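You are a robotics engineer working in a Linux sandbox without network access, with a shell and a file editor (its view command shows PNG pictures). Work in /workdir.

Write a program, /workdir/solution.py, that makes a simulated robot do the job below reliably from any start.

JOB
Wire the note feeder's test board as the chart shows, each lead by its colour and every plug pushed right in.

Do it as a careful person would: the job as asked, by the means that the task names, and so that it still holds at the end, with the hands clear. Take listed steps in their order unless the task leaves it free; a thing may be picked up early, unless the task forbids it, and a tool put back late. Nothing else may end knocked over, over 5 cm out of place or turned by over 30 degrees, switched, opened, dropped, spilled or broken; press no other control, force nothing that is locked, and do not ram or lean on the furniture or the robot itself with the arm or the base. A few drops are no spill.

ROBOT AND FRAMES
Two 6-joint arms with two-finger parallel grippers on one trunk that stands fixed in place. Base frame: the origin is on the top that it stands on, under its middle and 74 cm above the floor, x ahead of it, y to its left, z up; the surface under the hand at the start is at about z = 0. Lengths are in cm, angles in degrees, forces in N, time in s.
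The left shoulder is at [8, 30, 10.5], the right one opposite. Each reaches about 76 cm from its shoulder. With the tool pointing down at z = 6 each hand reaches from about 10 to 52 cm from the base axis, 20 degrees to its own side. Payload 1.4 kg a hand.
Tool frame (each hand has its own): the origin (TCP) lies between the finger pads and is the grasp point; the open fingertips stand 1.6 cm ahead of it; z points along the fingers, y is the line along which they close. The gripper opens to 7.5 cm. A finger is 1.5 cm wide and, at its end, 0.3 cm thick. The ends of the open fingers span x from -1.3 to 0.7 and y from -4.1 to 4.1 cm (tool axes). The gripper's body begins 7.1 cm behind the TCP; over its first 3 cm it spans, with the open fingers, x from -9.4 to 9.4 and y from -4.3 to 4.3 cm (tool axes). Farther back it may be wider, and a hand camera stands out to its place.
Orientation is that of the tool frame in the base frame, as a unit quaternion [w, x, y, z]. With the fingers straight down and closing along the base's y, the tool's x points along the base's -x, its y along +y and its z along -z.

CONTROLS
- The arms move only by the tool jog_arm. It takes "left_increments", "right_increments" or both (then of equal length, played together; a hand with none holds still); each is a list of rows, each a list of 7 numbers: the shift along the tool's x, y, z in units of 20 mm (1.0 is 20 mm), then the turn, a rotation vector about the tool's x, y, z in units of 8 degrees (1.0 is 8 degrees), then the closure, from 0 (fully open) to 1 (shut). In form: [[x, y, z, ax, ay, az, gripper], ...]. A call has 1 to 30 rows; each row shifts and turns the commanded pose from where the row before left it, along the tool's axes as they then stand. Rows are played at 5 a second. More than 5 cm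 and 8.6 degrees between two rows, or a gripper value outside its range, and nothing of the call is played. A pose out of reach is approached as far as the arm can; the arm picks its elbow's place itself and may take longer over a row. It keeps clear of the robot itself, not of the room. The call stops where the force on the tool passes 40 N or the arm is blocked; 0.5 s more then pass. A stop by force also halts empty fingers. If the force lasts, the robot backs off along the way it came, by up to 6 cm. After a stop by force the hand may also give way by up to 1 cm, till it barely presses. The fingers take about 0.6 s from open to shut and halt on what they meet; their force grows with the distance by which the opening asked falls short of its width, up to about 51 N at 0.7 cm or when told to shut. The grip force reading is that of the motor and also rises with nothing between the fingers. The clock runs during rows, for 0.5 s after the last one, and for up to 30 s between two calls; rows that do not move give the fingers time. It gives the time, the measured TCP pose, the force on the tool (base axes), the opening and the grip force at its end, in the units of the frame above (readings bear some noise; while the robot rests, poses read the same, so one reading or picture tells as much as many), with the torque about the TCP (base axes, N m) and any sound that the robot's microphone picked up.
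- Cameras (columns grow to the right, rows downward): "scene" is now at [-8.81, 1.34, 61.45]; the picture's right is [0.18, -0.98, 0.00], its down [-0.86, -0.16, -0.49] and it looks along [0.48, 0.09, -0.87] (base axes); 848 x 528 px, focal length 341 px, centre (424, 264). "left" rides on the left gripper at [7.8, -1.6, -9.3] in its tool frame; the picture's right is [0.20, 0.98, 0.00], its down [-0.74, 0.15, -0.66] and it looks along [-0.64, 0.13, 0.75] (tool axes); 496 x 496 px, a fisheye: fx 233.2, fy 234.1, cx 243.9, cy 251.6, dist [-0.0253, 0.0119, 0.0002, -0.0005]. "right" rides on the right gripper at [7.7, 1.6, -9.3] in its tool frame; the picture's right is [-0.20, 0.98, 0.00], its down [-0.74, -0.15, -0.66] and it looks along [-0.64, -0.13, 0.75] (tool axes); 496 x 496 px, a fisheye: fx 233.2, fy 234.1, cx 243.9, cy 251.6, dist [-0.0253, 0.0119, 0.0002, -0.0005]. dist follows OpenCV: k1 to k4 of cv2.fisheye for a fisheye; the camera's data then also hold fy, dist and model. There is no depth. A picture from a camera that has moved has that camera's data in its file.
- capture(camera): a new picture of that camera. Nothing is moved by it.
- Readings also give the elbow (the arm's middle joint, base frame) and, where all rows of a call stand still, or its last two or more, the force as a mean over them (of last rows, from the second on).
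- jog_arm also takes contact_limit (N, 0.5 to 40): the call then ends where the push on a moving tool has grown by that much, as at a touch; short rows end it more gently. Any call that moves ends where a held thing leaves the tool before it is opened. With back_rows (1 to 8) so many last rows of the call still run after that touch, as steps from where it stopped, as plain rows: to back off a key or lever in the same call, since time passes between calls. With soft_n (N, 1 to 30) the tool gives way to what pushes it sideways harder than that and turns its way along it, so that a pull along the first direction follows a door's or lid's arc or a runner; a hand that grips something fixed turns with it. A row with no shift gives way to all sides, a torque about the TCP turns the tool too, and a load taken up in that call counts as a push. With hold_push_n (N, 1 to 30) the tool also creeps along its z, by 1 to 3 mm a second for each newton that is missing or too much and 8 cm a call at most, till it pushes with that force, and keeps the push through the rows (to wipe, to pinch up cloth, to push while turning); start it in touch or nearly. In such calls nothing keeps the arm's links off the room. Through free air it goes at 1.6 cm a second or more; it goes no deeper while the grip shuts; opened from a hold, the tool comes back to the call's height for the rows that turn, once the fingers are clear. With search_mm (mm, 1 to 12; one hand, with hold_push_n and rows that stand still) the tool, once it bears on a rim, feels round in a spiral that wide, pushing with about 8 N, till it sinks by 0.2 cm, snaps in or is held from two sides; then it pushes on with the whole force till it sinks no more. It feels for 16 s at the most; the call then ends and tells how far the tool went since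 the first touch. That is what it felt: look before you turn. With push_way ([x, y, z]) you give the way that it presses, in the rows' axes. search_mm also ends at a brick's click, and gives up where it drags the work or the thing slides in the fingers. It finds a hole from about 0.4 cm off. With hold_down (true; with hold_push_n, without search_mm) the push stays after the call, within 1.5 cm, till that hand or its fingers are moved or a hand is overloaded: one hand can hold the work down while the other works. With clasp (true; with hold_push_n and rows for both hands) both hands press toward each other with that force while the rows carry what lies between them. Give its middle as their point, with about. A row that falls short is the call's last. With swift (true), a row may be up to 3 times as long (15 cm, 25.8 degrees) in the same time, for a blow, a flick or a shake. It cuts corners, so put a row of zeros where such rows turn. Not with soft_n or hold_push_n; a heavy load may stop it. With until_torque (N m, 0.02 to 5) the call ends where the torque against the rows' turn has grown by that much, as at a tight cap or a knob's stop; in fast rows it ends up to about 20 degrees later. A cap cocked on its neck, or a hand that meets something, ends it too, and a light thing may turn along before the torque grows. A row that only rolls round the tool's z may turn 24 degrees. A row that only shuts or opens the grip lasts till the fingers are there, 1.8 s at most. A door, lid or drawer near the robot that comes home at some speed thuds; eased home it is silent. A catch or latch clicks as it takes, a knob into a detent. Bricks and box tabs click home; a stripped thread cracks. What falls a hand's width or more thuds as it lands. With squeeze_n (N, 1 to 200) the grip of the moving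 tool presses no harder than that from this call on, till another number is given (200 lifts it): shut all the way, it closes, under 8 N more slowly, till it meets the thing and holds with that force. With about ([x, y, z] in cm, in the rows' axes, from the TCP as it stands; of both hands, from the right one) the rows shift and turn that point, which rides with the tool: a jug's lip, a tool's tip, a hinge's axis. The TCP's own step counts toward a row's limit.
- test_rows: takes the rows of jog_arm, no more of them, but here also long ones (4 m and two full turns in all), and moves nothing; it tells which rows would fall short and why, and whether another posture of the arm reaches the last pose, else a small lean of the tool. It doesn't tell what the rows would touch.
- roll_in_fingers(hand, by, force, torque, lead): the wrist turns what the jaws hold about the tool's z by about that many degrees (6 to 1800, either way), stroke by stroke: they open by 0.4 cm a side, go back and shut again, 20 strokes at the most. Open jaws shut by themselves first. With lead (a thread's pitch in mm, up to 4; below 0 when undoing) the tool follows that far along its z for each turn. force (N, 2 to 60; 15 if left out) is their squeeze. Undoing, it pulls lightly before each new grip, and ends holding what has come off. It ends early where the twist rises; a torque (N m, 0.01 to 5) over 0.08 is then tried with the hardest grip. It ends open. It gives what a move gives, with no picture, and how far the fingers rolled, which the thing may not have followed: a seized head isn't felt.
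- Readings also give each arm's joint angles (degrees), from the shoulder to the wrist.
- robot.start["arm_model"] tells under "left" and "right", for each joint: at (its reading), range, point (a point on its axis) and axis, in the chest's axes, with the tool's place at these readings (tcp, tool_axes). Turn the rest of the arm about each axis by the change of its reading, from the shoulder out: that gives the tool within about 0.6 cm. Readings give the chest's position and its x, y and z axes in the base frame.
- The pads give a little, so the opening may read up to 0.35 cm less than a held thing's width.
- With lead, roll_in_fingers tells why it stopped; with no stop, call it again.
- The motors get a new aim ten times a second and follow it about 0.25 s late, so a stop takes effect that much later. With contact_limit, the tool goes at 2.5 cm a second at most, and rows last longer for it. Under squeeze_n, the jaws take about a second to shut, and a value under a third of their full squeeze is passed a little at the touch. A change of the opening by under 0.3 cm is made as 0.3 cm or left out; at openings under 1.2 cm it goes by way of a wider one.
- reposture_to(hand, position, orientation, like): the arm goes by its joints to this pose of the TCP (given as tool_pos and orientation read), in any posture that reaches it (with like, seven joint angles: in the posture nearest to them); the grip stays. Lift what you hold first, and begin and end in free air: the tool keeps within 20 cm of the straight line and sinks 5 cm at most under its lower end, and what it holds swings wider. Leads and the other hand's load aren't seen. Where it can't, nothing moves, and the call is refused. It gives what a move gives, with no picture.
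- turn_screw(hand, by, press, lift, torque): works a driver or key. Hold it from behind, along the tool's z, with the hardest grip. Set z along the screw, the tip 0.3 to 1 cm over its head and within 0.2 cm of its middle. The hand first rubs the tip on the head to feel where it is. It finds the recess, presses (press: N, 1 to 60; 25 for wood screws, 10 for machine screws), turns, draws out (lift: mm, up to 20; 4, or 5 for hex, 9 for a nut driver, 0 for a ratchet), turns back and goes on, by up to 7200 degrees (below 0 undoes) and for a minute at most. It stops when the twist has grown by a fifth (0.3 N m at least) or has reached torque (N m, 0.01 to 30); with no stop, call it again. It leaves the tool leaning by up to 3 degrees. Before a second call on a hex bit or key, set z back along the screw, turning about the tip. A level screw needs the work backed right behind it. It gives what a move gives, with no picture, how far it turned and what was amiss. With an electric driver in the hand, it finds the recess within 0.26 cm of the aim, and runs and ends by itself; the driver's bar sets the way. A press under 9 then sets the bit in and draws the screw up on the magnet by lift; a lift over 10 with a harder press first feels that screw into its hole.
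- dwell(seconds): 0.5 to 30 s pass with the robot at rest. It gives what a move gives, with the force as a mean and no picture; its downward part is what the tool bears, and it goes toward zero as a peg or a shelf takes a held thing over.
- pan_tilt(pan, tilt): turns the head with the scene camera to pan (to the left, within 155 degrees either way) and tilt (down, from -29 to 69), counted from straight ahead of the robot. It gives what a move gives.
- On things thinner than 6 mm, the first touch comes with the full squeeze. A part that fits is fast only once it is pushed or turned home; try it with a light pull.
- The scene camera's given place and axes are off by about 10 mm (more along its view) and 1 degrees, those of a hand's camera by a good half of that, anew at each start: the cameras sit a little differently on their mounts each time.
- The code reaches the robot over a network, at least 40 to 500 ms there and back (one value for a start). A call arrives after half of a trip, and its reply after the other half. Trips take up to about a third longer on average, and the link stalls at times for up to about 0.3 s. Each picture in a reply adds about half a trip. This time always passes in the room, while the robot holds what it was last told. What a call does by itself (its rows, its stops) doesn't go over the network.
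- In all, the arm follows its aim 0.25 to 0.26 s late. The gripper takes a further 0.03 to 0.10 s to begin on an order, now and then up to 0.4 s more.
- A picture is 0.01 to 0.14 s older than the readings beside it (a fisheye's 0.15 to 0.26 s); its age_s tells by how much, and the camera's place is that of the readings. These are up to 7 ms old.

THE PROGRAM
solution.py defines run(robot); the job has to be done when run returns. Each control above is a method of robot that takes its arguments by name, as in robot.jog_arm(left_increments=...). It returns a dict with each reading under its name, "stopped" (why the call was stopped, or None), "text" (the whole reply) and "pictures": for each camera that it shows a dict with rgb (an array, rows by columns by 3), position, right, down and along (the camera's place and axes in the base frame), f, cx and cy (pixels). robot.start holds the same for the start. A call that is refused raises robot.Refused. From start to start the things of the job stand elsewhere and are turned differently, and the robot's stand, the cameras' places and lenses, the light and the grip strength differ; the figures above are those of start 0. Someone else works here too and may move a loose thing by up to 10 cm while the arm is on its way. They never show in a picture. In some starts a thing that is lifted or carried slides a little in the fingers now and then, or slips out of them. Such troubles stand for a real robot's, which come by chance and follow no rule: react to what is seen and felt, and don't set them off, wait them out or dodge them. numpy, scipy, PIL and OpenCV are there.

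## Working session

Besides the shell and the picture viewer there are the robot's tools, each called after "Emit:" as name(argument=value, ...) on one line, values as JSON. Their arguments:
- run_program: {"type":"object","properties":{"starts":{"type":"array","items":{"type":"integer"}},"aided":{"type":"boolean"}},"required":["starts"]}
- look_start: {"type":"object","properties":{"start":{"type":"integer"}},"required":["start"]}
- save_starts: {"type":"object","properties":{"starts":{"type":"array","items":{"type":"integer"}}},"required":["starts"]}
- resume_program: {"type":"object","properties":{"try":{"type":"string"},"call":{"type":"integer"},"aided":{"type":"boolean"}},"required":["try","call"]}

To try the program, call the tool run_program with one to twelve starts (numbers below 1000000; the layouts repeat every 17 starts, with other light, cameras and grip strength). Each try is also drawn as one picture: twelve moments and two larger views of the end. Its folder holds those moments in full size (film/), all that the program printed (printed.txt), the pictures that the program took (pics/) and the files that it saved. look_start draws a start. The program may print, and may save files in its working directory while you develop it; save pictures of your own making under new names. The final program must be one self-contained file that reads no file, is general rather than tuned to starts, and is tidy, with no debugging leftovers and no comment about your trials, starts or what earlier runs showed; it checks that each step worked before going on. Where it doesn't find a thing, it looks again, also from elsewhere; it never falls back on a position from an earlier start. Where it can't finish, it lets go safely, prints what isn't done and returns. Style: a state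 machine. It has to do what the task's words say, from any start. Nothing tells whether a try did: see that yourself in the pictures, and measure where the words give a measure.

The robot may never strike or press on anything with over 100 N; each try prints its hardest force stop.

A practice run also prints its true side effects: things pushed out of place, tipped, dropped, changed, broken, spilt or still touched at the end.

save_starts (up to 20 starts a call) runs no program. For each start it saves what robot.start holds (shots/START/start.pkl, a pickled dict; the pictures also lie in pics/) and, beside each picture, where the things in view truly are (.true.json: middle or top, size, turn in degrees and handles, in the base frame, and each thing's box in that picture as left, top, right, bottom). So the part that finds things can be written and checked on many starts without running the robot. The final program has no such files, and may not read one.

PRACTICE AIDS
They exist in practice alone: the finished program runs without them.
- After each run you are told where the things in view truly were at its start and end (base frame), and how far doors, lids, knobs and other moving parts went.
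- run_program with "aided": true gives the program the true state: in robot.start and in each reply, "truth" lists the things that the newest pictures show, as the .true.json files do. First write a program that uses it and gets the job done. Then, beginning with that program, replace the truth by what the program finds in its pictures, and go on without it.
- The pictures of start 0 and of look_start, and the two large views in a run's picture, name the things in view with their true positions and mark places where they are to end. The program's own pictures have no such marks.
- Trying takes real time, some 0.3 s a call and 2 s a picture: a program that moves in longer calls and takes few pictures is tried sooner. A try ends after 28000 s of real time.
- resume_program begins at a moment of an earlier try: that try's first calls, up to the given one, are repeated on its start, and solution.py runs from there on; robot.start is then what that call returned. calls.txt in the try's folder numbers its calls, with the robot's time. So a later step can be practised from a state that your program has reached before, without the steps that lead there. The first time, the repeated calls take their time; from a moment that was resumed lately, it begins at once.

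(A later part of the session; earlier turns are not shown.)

View /tmp/m.png

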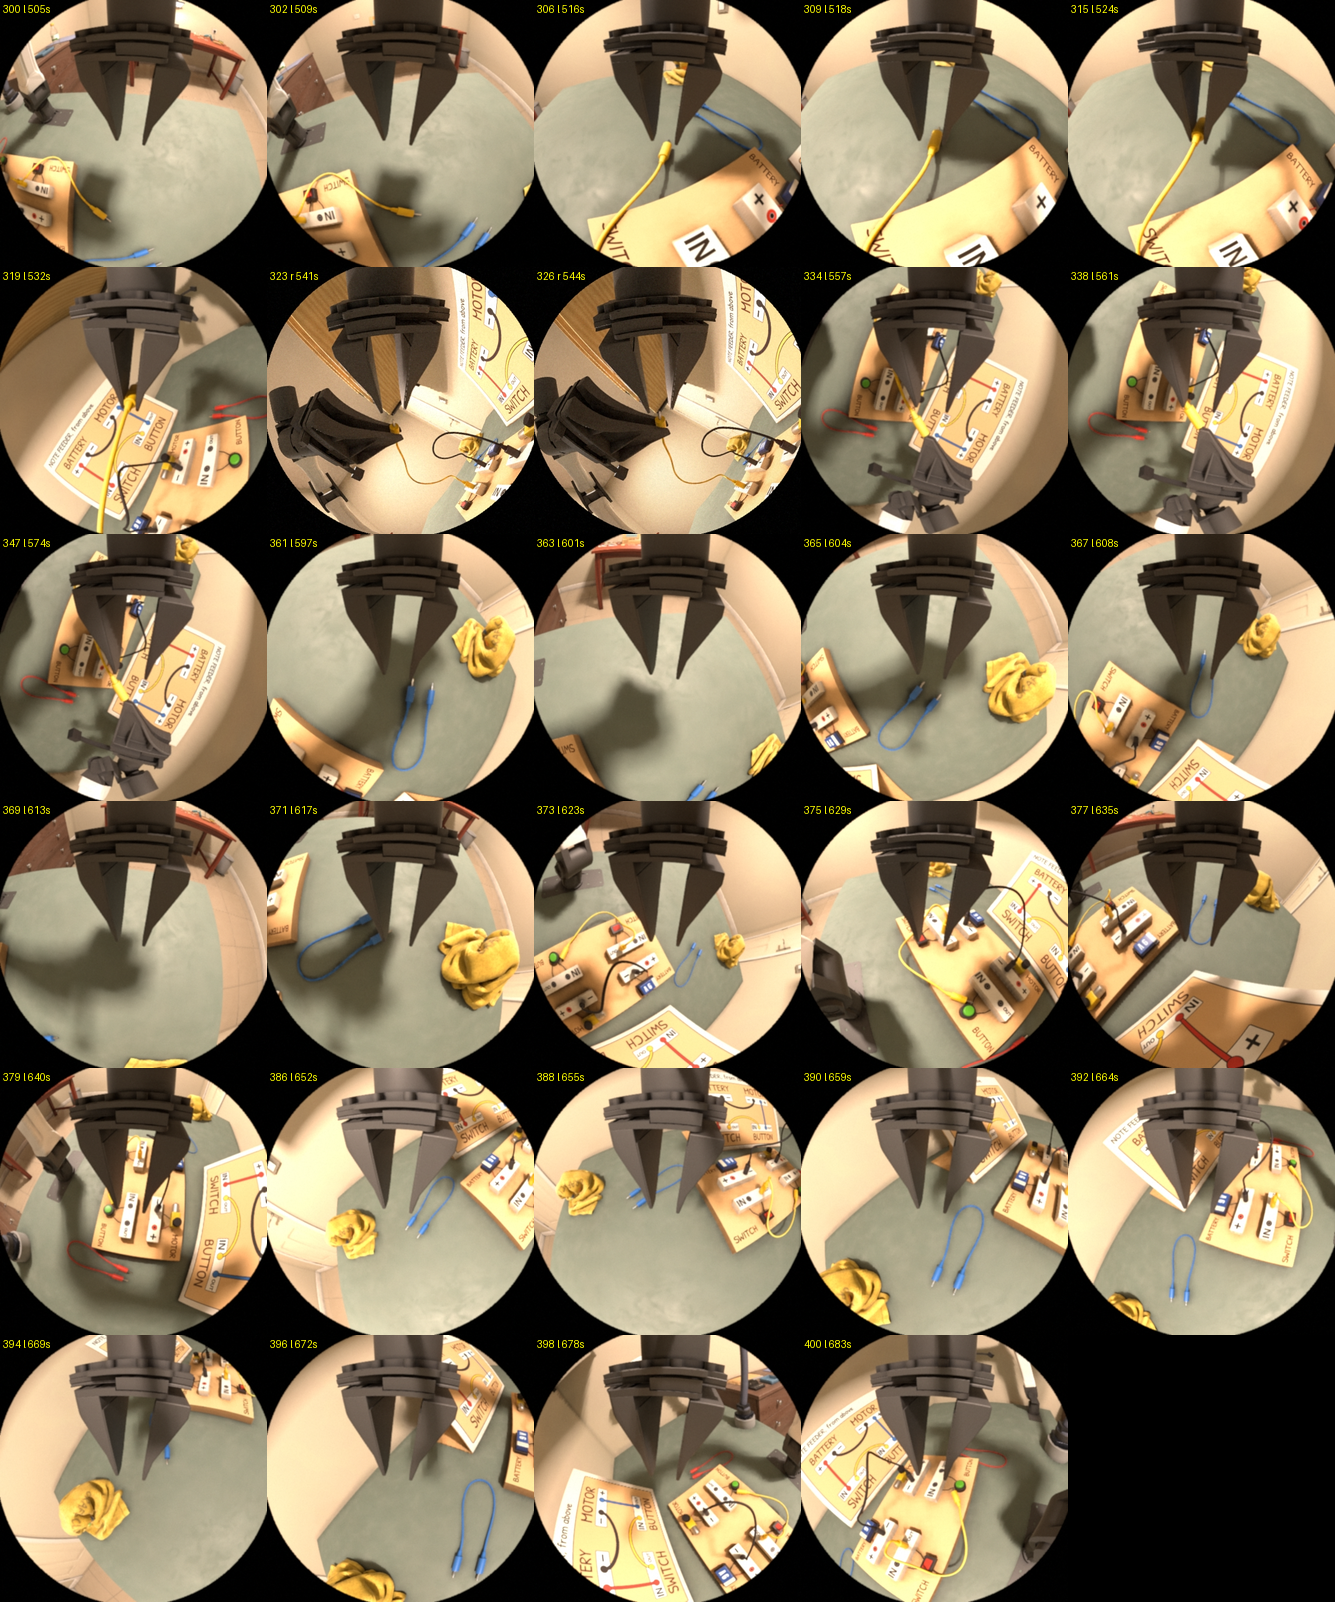

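```bash
cd /workdir; md5sum solution.py /tmp/sol_055.py; wc -l src/*.py solution.py; cat src/c_view.py
```

```text
8d5560b8f3c419d7c31be22bca9c9b74  solution.py
8d5560b8f3c419d7c31be22bca9c9b74  /tmp/sol_055.py
    76 src/a_head.py
   346 src/b_arm.py
   159 src/c_view.py
   202 src/d_board.py
   190 src/e_room.py
   198 src/f_plug.py
   790 src/g_job.py
  1920 solution.py
  3881 total
# ----------------------------------------------------------------------------------- cameras

TABLE_COLOUR = np.array([4.65, 0.0, 0.18])        # in the terms of View.logs, under plain light


class View:
    """A picture with its camera; a hand camera's pose comes from the arm's calibration."""

    def __init__(self, picture, arm=None):
        self.rgb = picture["rgb"]
        self.focal = np.array([picture["f"], picture.get("fy", picture["f"])])
        self.centre = np.array([picture["cx"], picture["cy"]])
        self.dist = picture["dist"] if picture.get("model") == "fisheye" else None
        self.p = np.array(picture["position"], float)
        self.R = Rotation.from_matrix(np.column_stack([picture[k] for k in ("right", "down", "along")])).as_matrix()
        self.arm, self.cache = arm, {}
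        self.tag = picture.get('tag')  #D
        if arm:
            tool = self.R @ arm.mount[1].T
            reading = arm.chain.inverse(self.p - tool @ arm.mount[0], tool, arm.reading)
            arm.track(arm.reading if reading is None else reading)
            self.q, self.width = arm.q, arm.width
            self.update()

    def update(self):
        self.p, self.R = self.arm.camera_pose(self.q)
        self.cache.pop("clear", None)

    def bend(self, angle):
        return 1 + sum(k * angle ** (2 * i + 2) for i, k in enumerate(self.dist))

    def project(self, points):
        local = (points - self.p) @ self.R
        if self.dist is None:
            return local[..., :2] / np.maximum(local[..., 2:], 1e-3) * self.focal + self.centre
        radius = np.maximum(np.linalg.norm(local[..., :2], axis=-1, keepdims=True), 1e-9)
        angle = np.minimum(np.arctan2(radius, local[..., 2:]), 1.5)
        return local[..., :2] / radius * angle * self.bend(angle) * self.focal + self.centre

    def ray(self, pixels):
        flat = (np.asarray(pixels, float) - self.centre) / self.focal
        if self.dist is None:
            return unit(np.concatenate([flat, np.ones_like(flat[..., :1])], -1)) @ self.R.T
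        radius = np.maximum(np.linalg.norm(flat, axis=-1, keepdims=True), 1e-9)
        angle = radius
        for _ in range(5):
            angle = radius / self.bend(angle)
        return np.concatenate([flat / radius * np.sin(angle), np.cos(angle)], -1) @ self.R.T

    def hit(self, pixels, z):
        """Where the rays through these pixels meet the level z."""
        ray = self.ray(pixels)
        return self.p + ray * (z - self.p[2]) / ray[..., 2:]

    def sample(self, image, points):
        where = self.project(points).astype(np.float32)
        return cv2.remap(image, where[..., 0], where[..., 1], cv2.INTER_LINEAR)

    def level(self, image, centre, reach, step):
        """The image as seen from above on the level of centre; rows run along y, columns along x."""
        return self.sample(image, level_grid(centre, reach, step))

    def cached(self, key, make):
        if key not in self.cache:
            self.cache[key] = make()
        return self.cache[key]

    def logs(self):
        """Log brightness of green, and the log ratios red to green and green to blue."""
        def make():
            red, green, blue = cv2.split(np.log(cv2.GaussianBlur(self.rgb.astype(np.float32), (0, 0), 0.6) + 8))
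            cast = np.float32(self.arm.cast if self.arm else 0).reshape(-1, 1, 1)
            return np.array([green, red - green, green - blue]) - cast
        return self.cached("logs", make)

    def colour_cast(self):
        """How far the table, the least red of the large things in view, is from its plain colour."""
        logs = self.logs()[:, (self.clear() > 0) & (self.rgb.max(2) < 245)]
        logs = logs[:, (logs[0] > min(4, np.median(logs[0]) - 0.4)) & (logs[2] > -0.05)]
        return np.median(logs[:, logs[1] < np.percentile(logs[1], 3) + 0.07], 1) - TABLE_COLOUR

    def hue(self, colour):
        """For each pixel, from 0 to 1, how much it has this lead colour."""
        def make():
            level, rg, gb = self.logs()
            if colour == "red":
                return ramp(rg - 0.5 * gb, 0.15, 0.75)
            if colour == "yellow":
                return ramp(gb - np.abs(rg), 0.38, 1.1)
            if colour == "blue":
                return ramp(-rg - gb, -0.1, 0.6)
            not_green = cv2.GaussianBlur(rg - 0.42 * gb, (0, 0), 0.7)
            grey = ramp(np.hypot(rg - 0.12, gb - 0.17), 0.36, 0.22)
            return ramp(not_green, -0.04, 0.03) * ramp(level, 4.65, 4.2) * grey
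        return self.cached(colour, make)

    def edges(self):
        """At twice the size, the colour gradient's products xx, xy and yy, as shares of the strongest nearby."""
        def make():
            large = cv2.resize(self.rgb.astype(np.float32), None, fx=2, fy=2, interpolation=cv2.INTER_CUBIC)
            dy, dx = np.gradient(cv2.GaussianBlur(large, (0, 0), 1.0), axis=(0, 1))
            products = np.dstack([(a * b).sum(2) for a, b in ((dx, dx), (dx, dy), (dy, dy))])
            return products / (cv2.dilate(products[..., 0] + products[..., 2], np.ones((5, 5))) + 8)[..., None]
        return self.cached("edges", make)

    def crosses(self, points, solid, margin, until):
        """Whether the lines of sight to these points enter the convex solid before that share of their length."""
        faces = ConvexHull(solid).equations
        rate = (points - self.p) @ faces[:, :3].T
        share = (margin - faces[:, :3] @ self.p - faces[:, 3]) / np.where(rate == 0, 1e-9, rate)
        return np.where(rate < 0, share, 0.0).max(1) < np.where(rate < 0, until, share).min(1).clip(None, until)

    def own_solids(self):
        p, R = self.arm.pose(self.q)
        return [p + solid @ R.T for solid in gripper_solids(self.width)]

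    def sees(self, points, screens=()):
        """Whether these points lie in the picture, hidden neither by the camera's own hand nor by the screens."""
        free = np.linalg.norm(self.project(points) - self.centre, axis=1) < 0.49 * self.rgb.shape[1]
        for solids, margin in ((self.own_solids(), 0.0), (screens, 0.1)):
            for solid in solids:
                free &= ~self.crosses(points, solid, margin, 0.98)
        return free

    def hidden(self, solids, border=0):
        """Mask of the pixels that these convex solids cover, widened by so many pixels."""
        mask = np.zeros(self.rgb.shape[:2], np.uint8)
        for corners in solids:
            edges = np.array([np.linspace(a, b, 5) for a, b in itertools.combinations(corners, 2)])
            cv2.fillConvexPoly(mask, cv2.convexHull(self.project(edges.reshape(-1, 3)).round().astype(np.int32)), 1)
        return cv2.dilate(mask, np.ones((2 * border + 1, 2 * border + 1), np.uint8))

    def clear(self):
        """1 where the picture shows the room, 0 on the camera's own gripper and outside its lens."""
        def make():
            if self.arm is None:
                return np.ones(self.rgb.shape[:2], np.float32)
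            own = self.hidden(self.own_solids(), 1)
            rows, columns = np.indices(own.shape)
            lens = np.hypot(columns - self.centre[0], rows - self.centre[1]) < 0.495 * own.shape[1]
            return (lens & (own == 0)).astype(np.float32)
        return self.cached("clear", make)


def level_grid(centre, reach, step):
    ticks = np.arange(-round(reach / step), round(reach / step) + 1) * step
    x, y = np.meshgrid(ticks, ticks)
    return centre + np.stack([x, y, 0 * x], -1)


def peak(scores):
    """Row and column of the highest score, to a fraction of a cell; None at the border."""
    j, i = np.unravel_index(scores.argmax(), scores.shape)
    if not (0 < j < scores.shape[0] - 1 and 0 < i < scores.shape[1] - 1):
        return None
    lines = scores[j - 1:j + 2, i], scores[j, i - 1:i + 2]
    return np.array([j, i]) + [(a - c) / min(2 * (a + c - 2 * b), -1e-9) for a, b, c in lines]
```

```bash
cd /workdir; cat src/g_job.py | sed -n 1,420p
```

```text
# ----------------------------------------------------------------------------------- the job

def top_grasp(way, lean, pitch=0.0):
    """A plug with this pitch across the tips of a leaning hand, its pin toward the camera (way 1) or not (way -1)."""
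    axis = np.array([way * cosd(lean - pitch), 0, sind(lean - pitch)])
    return Plug(np.array([-0.1, 0, 0.95 + 0.5 * abs(sind(lean))]) + 0.8 * axis, axis)


def from_above(plug, way, roll, grasp, back):
    """The tool pose so far back from this grasp of a lying plug, rolled about the plug by so many degrees."""
    closing = turn(plug.axis * math.radians(roll)) @ unit(np.cross(plug.axis, way * UP))
    return holding(grasp, plug.centre, plug.axis, closing, back)


def pin_is_free(grasp):
    """Whether a hand that holds a plug like this leaves the other hand room to take the pin."""
    return grasp.axis[2] > sind(-5 if grasp.axis[0] < 0 else -17)


REAR_GRASP = Plug((0.19, 0, 1.2), (cosd(62), 0, sind(62)))
PIN_GRASP = Plug((0.42, 0, 3.28), (-sind(10), 0, -cosd(10)))
PICK_OPENING = 2.1
BODY_WIDTHS = (0.85, 1.3)                         # readings of a hand that has shut on a plug's body ...
PIN_WIDTHS = (0.1, 0.6)                           # ... and on its pin
PIN_LENGTH = PLUG_TIP - PLUG_FACE
HOME_GAP = 0.6                                    # a plug that is seen higher over its block has come loose
CLEAR_HEIGHT = 23.0                               # an empty hand that has risen so far is out of the cords
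HANGING_HEIGHT = 53.0                             # a lead that hangs from so high passes over the arches
FIRM_PUSH = 30                                    # N
MOST_ALARMS, MOST_RETAKES, MOST_SETBACKS, MOST_STEPS = 3, 3, 40, 500

# Places to search for plugs, in the board's frame.
SEARCH_PLACES = [(30, 3), (-30, 8), (42, 8), (0, 0), (28, -10), (-26, -6), (13, 0), (-13, 0), (28, 17),
                 (-40, 14), (46, -6), (0, 14), (0, -14), (-42, -2), (-26, 20), (56, 6), (42, 22)]

# Where to aim the pin in turn, from the hole's middle: away from the camera, and sideways.
PECKS = [(0, 0), (0, 0), (-0.1, 0), (0.1, 0), (-0.2, 0), (0, 0.1), (0, -0.1), (0.2, 0)]


class Job:
    """The state machine: each state is a method that returns the next one.

    survey, calibrate and plan come once.  Each plug then goes through find, pick, present, clamp,
    regrasp, approach, insert, seat, release and review.  rake and fetch move a plug that lies badly.
    A plug that has not snapped home, or may have popped out, gets a check and perhaps a retake.
    A setback leads to recover.
    """

    def __init__(self, robot):
        self.robot = robot
        self.left, self.right = Arm(robot, "left"), Arm(robot, "right")
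        self.room = None
        self.wiring = {}                          # colour: its two sockets
        self.lying = {}                           # colour: its loose plugs as last seen
        self.todo = None                          # colours, one entry for each plug still to go in
        self.alarms = dict.fromkeys(SOCKETS, 0)   # how often a cord was seen in the way at each socket
        self.retakes = dict.fromkeys(SOCKETS, 0)  # how often the plug in each socket was taken hold of again
        self.home = set()                         # sockets whose plugs have snapped home
        self.unchecked = []                       # sockets to look at because a plug was heard to pop out
        self.failures = 0                         # setbacks with the plug in work
        self.again = None                         # the state to try again with the plug still in the hand
        self.colour = self.socket = None          # the plug in work and where it is to go
        self.plug = None                          # its pose in the world while it is clamped or stands
        self.trailing = None                      # where the lead's other plug lies, if that is loose too
        self.station = None                       # centre, axis and upward side of the plug at the handover
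        self.closing = None                       # the line along which the left hand closes at the socket
        self.sides_tried = []                     # the lines along which it has closed there before
        self.hole = None                          # the socket's middle as the left camera sees it

    def run(self):
        state, setbacks = self.survey, 0
        for _ in range(MOST_STEPS):
            note("STATE", state.__name__, self.colour, self.socket, "call", self.robot.n, "t", self.robot.clock)  #D
            checkpoint(self, state)  #D
            try:
                state = state()
            except (Setback, self.robot.Refused) as trouble:
                print(f"{state.__name__}: {trouble}")
                note("SETBACK", state.__name__, trouble)  #D
                state, setbacks, self.failures = self.recover, setbacks + 1, self.failures + 1
            if state is None or setbacks > MOST_SETBACKS:
                break
        self.finish()

    # ---- things that many states do

    def other(self, arm):
        return self.right if arm is self.left else self.left

    def park(self, arm, withdraw=False):
        """Take the hand out of the way, unless it is there; with withdraw it first opens and draws back."""
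        q = arm.chain.home + (0, -0.3, 0.15, 0, 0, 0)
        q[0] = math.radians(55 if arm is self.left else 0) * arm.chain.axes[0, 2]
        if self.room is None:
            arm.go(q)
        elif np.abs(arm.q - q).max() > 0.1:
            if withdraw:
                arm.let_go()
            self.room.travel(arm, q, speed=20.0, rest=0)

    def keeper(self):
        """The hand that holds the plug, if one does."""
        return next((arm for arm in (self.left, self.right) if arm.holds), None)

    def heard(self, sound):
        """Whether this sound has been heard since it was last asked about."""
        heard = sound in self.left.sounds | self.right.sounds
        for arm in (self.left, self.right):
            arm.sounds.discard(sound)
        return heard

    def chance(self):
        """A random cost that grows with the setbacks, so that a step is not tried the same way for ever."""
        return RANDOM.uniform(0, self.failures)

    def sight(self, arm, plug, screens=()):
        """What is known of the plug after another look with this hand's camera."""
        seen = observe(arm.look(), self.colour, plug, screens)
        if seen is None:
            raise Setback(f"the {arm.name} camera does not show the {self.colour} plug where it was")
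        note("    belief", arm.name, seen.centre, seen.axis, "truth", true_plug(self, seen))  #D
        return seen

    def take_body(self, arm, plug):
        """Shut the hand on the body of this plug."""
        opening = arm.opening
        arm.grip(0.0)
        width = arm.width
        if not BODY_WIDTHS[0] < width < BODY_WIDTHS[1]:
            arm.grip(opening)
            raise Setback(f"the {arm.name} hand shut to {width:.1f} cm, not on a plug's body")
        arm.load = plug.into(*arm.pose()).loosen(0.12, 4).loosen(0.5, 10, np.array([0.0, 1, 0]))
        arm.load.between_pads()

    def check_load(self, arm):
        """See that the plug is still in the fingers, and how it sits; gives the picture."""
        arm.wait()
        if not BODY_WIDTHS[0] < arm.width < BODY_WIDTHS[1]:
            raise Setback(f"the {self.colour} plug is no longer in the {arm.name} hand")
        view = arm.look()
        slips = (0.1, 3), (0.5, 15 if arm.load.axis[2] > 0.7 else 3)
        beliefs = [arm.load.copy().loosen(*slip).between_pads() for slip in slips]
        near, wide = (observe(view, self.colour, belief.out_of(*arm.pose())) for belief in beliefs)
        seen = wide if near is None or wide and wide.quality > max(1.5 * near.quality, 0.14) else near
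        if seen is None:
            raise Setback(f"the {self.colour} plug is not seen in the {arm.name} hand")
        arm.load = seen.into(*arm.pose())
        note("    load", arm.load.centre, yaw_of(arm.load.axis[[0, 2]]), arm.load.axis[1], "width", arm.width, "quality", near and near.quality, wide and wide.quality)  #D
        return view

    def crowding(self, place, reach):
        """How far the other loose leads come within reach of this place."""
        points = [plug.at(along) for colour in set(self.todo) - {self.colour}
                  for plug in self.lying.get(colour, []) for along in (1.5, 0, -1.5, -5, -9, -13)]
        return max([0.0] + [reach - math.dist(place, point) for point in points])

    # ---- getting to know the place

    def survey(self):
        """Read the chart and find the board with the head's camera, which turns till it has a good view."""
        for arm in (self.left, self.right):
            arm.opening = 4.0
            self.park(arm)
        best = 0.2
        for pan, tilt in ((25, 50), (15, 55), (35, 45), (0, 50), (25, 62), (-25, 50)):
            self.robot.pan_tilt(pan=pan, tilt=tilt)
            view = View(self.robot.capture(camera="scene")["pictures"]["scene"])
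            chart = read_chart(view)
            board, score = locate_board(view, np.array([32.0, 15, 0]), 45, range(-180, 0, 3))
            if chart and score > best:
                best, (self.wiring, foot) = score, chart
                self.room = Room(board, foot, (self.left, self.right))
            if best > 0.45:
                break
        if self.room is None:
            raise Setback("the chart and the board are not both seen")
        return self.calibrate

    def calibrate(self):
        """Look at the sockets from many postures with each hand, and fit the arms' errors to them."""
        room = self.room
        for arm, u, count in ((self.left, 0, 14), (self.right, 6, 12)):
            self.park(self.other(arm))
            arm.errors = np.zeros_like(arm.errors)
            postures, _ = room.viewpoints(arm, room.board.point(u, 0, BLOCK_TOP), 17, 33)
            if len(postures) < count:
                raise Setback(f"the {arm.name} hand has no view of the board")
            chosen = [postures[0]]
            while len(chosen) < count:
                apart = np.linalg.norm((postures[:, None] - chosen) * (2, 1, 1, 1, 1.5, 0.7), axis=2).min(1)
                chosen.append(postures[apart.argmax()])
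            views = []
            while chosen:
                room.travel(arm, chosen.pop(np.abs(chosen - arm.q).max(1).argmin()), rest=3)
                views.append(arm.look())
            seen_before = room.board.centre
            room.board = fit_arm(arm, views, room.board, arm is self.left)
            room.chart.centre += room.board.centre - seen_before
        return self.plan

    def look_over(self, place):
        """Look down on this place from a new viewpoint, with a hand that can; gives the loose plugs by colour."""
        room = self.room
        for steepness, arm in itertools.product((0.9, 0.7), (self.left, self.right)):
            postures, sights = room.viewpoints(arm, place, 19, 29 if room.board.beyond(place) > 0 else 36)
            good = np.linalg.norm(arm.camera_pose(postures)[0] - arm.camera_pose(arm.q)[0], axis=1) > 6
            if (good & (sights[:, 2] < -steepness)).any():
                break
        else:
            return {}
        self.park(self.other(arm))
        over_edge = np.maximum(0, sights @ (place - room.board.centre) / 20 + 0.15)
        costs = np.abs(postures - arm.q).max(1) / 15 + sights[:, 2] + 0.3 * over_edge - good
        room.travel(arm, postures[costs.argmin()], rest=3)
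        view, found = arm.look(), {}
        room.follow_board(view)
        for colour in set(self.todo or self.wiring):
            plugs = [plug.loosen(1.0, 0, unit(plug.centre - view.p)) for plug in spot_plugs(view, colour, room)]
            if plugs:
                found[colour] = plugs
        note("  look_over", arm.name, place, view.tag, {c: [(p.centre.round(1).tolist(), round(float(p.quality), 2)) for p in found[c]] for c in found})  #D
        return found

    def plan(self):
        """See where the leads lie, and order the work: the inner sockets from the back, then the outer ones."""
        for u, v in SEARCH_PLACES:
            if len(self.lying) < len(self.wiring):
                self.lying = self.look_over(self.room.board.point(u, v)) | self.lying
        ends = {colour: min(SOCKETS[name] for name in names) for colour, names in self.wiring.items()}
        self.todo = sorted(2 * list(ends), key=lambda colour: (abs(ends[colour][0]), -ends[colour][1], ends[colour]))
        restrict(self)  #D
        note("  plan", self.todo)  #D
        return self.find

    # ---- picking a plug up

    def find(self):
        """Look for the next plug, first where it was last; one that keeps failing is left till later."""
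        if self.failures > 5:
            self.todo, self.failures = sorted(self.todo, key=self.todo[0].__eq__), 0
        self.colour = self.todo[0]
        anchor = self.room.leash = self.room.anchor(self.colour)
        places = [self.room.board.point(u, v) for u, v in SEARCH_PLACES]
        if self.colour in self.lying:
            last = at_height(np.mean([plug.centre for plug in self.lying[self.colour]], 0), 0)
            places = [last] + sorted(places, key=lambda place: math.dist(place, last))
        for place in places:
            if anchor is None or math.dist(place, anchor) < CORD_LENGTH + 8:
                if self.confirm(self.look_over(place).get(self.colour)):
                    return self.pick
        raise Setback(f"no loose {self.colour} plug is to be seen")

    def confirm(self, plugs):
        """Whether some of these plugs are seen alike from another viewpoint too, which a cord in the air is not."""
        for _ in range(3):
            if not plugs:
                break
            alike = [plug for plug in plugs for old in self.lying.get(self.colour, [])
                     if math.dist(plug.centre, old.centre) < 1.6 and plug.axis @ old.axis > 0.7]
            self.lying[self.colour] = alike[:2 if self.room.leash is None else 1] or plugs
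            if alike:
                return True
            plugs = self.look_over(plugs[0].centre).get(self.colour)
        return False

    def grasps(self, arm, plug, ways=(1, -1), rolls=(0, -22, 22)):
        """The ways in which this hand can take the plug from above, as (cost, way, roll, grasp)."""
        pitch = math.degrees(math.asin(plug.axis[2]))
        for way, roll, lean in itertools.product(ways, rolls, (-30, -22, -12, 0, 8, 16, 24, 31)):
            grasp = top_grasp(way, lean, pitch)
            postures = [arm.solve(*from_above(plug, way, roll, grasp, back), margin=0.5) for back in (-0.4, 4.5)]
            if all(q is not None for q in postures):
                points, tips = arm.outline(postures[0], PICK_OPENING), hand_points(PICK_OPENING)[:, 2] > 0
                points[tips, 2] = points[tips, 2].clip(plug.at(-0.8)[2] + 0.3)
                room = self.room.clearance(points).min()
                if room > -0.4:
                    detour = arm is self.right or not pin_is_free(grasp)
                    end_on = max(0.0, unit(grasp.centre - arm.mount[0]) @ grasp.axis - 0.8)
                    awkward = abs(lean - 6 - pitch / 4) / 12 + 0.4 * way + abs(roll) / 15 + 15 * end_on
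                    strained = max(0.0, 4 - arm.chain.margin(np.array(postures)).min())
                    hooked = max(0.0, 1 - self.room.headroom(arm.camera_pose(postures[0])[0]))
                    yield awkward + (strained + hooked) / 2 + 5 * max(0.0, 0.7 - room) + 10 * detour, way, roll, grasp

    def first_socket(self):
        """The socket for the plug in work: of its lead's free ones, the left one or the back one."""
        free = [name for name in self.wiring[self.colour] if name not in self.room.seated]
        return min(free, key=lambda name: SOCKETS[name][0] - SOCKETS[name][1])

    def curls_back(self, plug):
        """Whether, with this plug seated first, the cord's own bend would draw the other one toward the board."""
        side = SOCKETS[self.first_socket()][0]
        return any(side * np.cross(plug.axis, other.centre - plug.centre)[2] > 0 for other in self.lying[self.colour])

    def pick(self):
        """Take the plug across its body; the right hand only fetches what the left cannot reach."""
        plugs = self.lying[self.colour]
        burdens = [self.crowding(plug.at(-0.8), 2.5) + 2.5 * self.curls_back(plug) for plug in plugs]
        options = [(cost + burden + self.chance(), arm, plug, *how) for arm in (self.left, self.right)
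                   for plug, burden in zip(plugs, burdens) for cost, *how in self.grasps(arm, plug)]
        cost, *best = min(options, key=lambda option: option[0], default=[math.inf])
        at_edge = -2 < self.room.board.beyond(plugs[0].centre) < 2.5
        if at_edge and self.room.leash is not None and cost > 4 - self.chance() and any(self.sweeps()):
            return self.rake
        if not options:
            raise Setback(f"neither hand can get at the {self.colour} plug")
        arm, plug, way, roll, grasp = best
        note("  pick", arm.name, plug.centre, plug.axis, way, roll, yaw_of(grasp.axis[[0, 2]]), "cost", cost, self.curls_back(plug))  #D
        rest = [other.centre for other in plugs if other is not plug] + [plug.at(-8)]
        self.trailing = rest[0] if self.room.leash is None else None
        self.park(self.other(arm))
        for hand in (self.left, self.right):
            hand.reset_aim()
        arm.opening = PICK_OPENING
        self.room.travel(arm, arm.posture(*from_above(plug, way, roll, grasp, 4.5)), rest=3)
        for back in (1.8, 0.9):
            plug = self.room.rest_on_ground(self.sight(arm, plug.loosen(0.25, 4)))
            grasp = min(self.grasps(arm, plug, [way], [roll]), key=lambda option: option[0], default=[grasp])[-1]
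            arm.settle(*from_above(plug, way, roll, grasp, back), within=0.2)
        arm.slide(*from_above(plug, way, roll, grasp, -0.3))
        note("    down", arm.pose()[0] - from_above(plug, way, roll, grasp, 0)[0], arm.force)  #D
        self.take_body(arm, plug)
        self.again = self.present if arm is self.left else self.fetch
        arm.withdraw(4.0)
        self.check_load(arm)
        return self.again

    def sweeps(self):
        """The strokes with which the left hand can sweep the plug off the board's edge, as lists of joint vectors."""
        left, board = self.left, self.room.board
        place = board.local(self.lying[self.colour][0].centre)[:2]
        across = (np.abs(place) - BOARD_HALF).argmax()
        outward = np.sign(place[across]) * board.axes[:, across]
        edge = board.point(*place) + (0.9 - board.beyond(board.point(*place))) * outward
        stroke = [edge + out * outward + z * UP for out, z in ((0, 7.5), (0, 4.5), (0, 1.9), (2.5, 1.9), (5.5, 1.9))]
        for lean, along in itertools.product((0.3, 0.1, -0.1), (1, -1)):
            path = [left.solve(p, frame(-UP - lean * outward, along * np.cross(UP, outward))) for p in stroke]
            if all(q is not None for q in path):
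                if self.room.fixed_clearance(left.outline(np.array(path), 0.0)).min() > 1.5:
                    yield path

    def rake(self):
        """Sweep a plug that lies at the board's edge out onto the table, with the shut fingers."""
        left, path = self.left, min(self.sweeps(), key=lambda _: self.chance())
        self.park(self.right)
        left.opening = 0.0
        self.room.travel(left, path[0])
        left.settle(*left.pose(path[1]))
        left.follow([left.lead(q, last) for last, q in zip(path[1:], path[2:])], speed=4.0)
        left.look()  #D
        left.rise(10)
        left.opening, self.failures = PICK_OPENING, self.failures + 1
        return self.find

    def fetch(self):
        """Lay the held plug on a free spot of the table, where the left hand can take it well."""
        arm, room = self.keeper(), self.room
        if arm is None:
            return self.find
        load = arm.load
        height = max(FINGER_APEX[2], load.tip[2], load.rear[2]) + 0.7

        def cost(spot):
            return (self.crowding(spot, 8) + abs(math.dist(spot, self.left.base) - 36) / 3
                    + math.dist(spot, arm.pose()[0]) / 10 + self.chance())

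        turns = [frame(-UP, heading(yaw)) for yaw in range(0, 360, 30)]
        for spot in sorted((room.board.point(u, v) for u in (-32, -26, 26, 32) for v in range(-10, 15, 4)), key=cost):
            for R in sorted(turns, key=lambda R: (self.left.base - spot) @ R @ load.axis):
                low, high = (arm.solve(at_height(spot, z), R, margin=5) for z in (height, height + 7))
                if low is None or high is None:
                    continue
                if room.gap(arm, high) > 1.5 and room.cord_slack(arm, high, load) > -1:
                    room.travel(arm, high, speed=10.0)
                    arm.go(low, speed=6.0)
                    self.lying[self.colour] = [load.out_of(*arm.pose())]
                    arm.let_go()
                    return self.find
        arm.let_go()
        raise Setback("there is no free spot to lay the plug down")

    # ---- carrying

    def lifted(self, place, height, camera=None):
        """A posture with the left hand so high over this place, its camera turned as nearly that way as may be."""
        base = self.left.base
        inward, radius = yaw_of(base - place), min(math.dist(base[:2], place[:2]), 68 - height / 3)
        roll = 70 if camera is None else np.clip((yaw_of(camera) - inward + 180) % 360 - 180, -95, 95)
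        return self.left.aloft(at_height(base - radius * heading(inward), height), frame(-UP, heading(inward + roll)))

    def free_spot(self, hole):
        """A place on the table beside the board for the loose end of a lead that goes into this socket."""
        board = self.room.board
        side = np.sign(board.local(hole)[0])

        def cost(spot):
            return (self.crowding(spot, 10) + 0.5 * max(0.0, abs(math.dist(spot, self.left.base) - 35) - 5)
                    + 0.1 * abs(board.local(spot)[1] - 6))

        spots = [at_height(hole, 0) + 23 * side * heading(board.yaw + angle) for angle in range(-30, 31, 5)]
        return min(spots, key=cost)

    def lay_out(self, spot, hole, camera=None):
        """Lift the whole lead, lower its loose end on the spot, and draw it straight toward the hole."""
        left, inward = self.left, unit(at_height(hole - spot, 0))
        note("  swing", self.trailing, spot, self.room.board.local(spot))  #D
        self.room.travel(left, self.lifted(self.trailing, 25))
        left.go(self.lifted(self.trailing, HANGING_HEIGHT), rest=2)
        left.go(self.lifted(spot, HANGING_HEIGHT, camera), rest=8)
        via = [self.lifted(spot, height, camera) for height in (40, 28)]
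        left.go(self.lifted(spot + 8 * inward, 20, camera), via, speed=8.0)
        self.trailing = spot

    # ---- taking the plug again from behind

    def handover_poses(self, centre, axis, up):
        """Tool poses at the handover: left showing the pin, left from behind, right on the pin."""
        side = np.cross(up, axis)
        return (holding(self.left.load, centre, axis, -np.sign(self.left.load.axis[0]) * side),
                holding(REAR_GRASP, centre, axis, -side), holding(PIN_GRASP, centre, axis, up))
```

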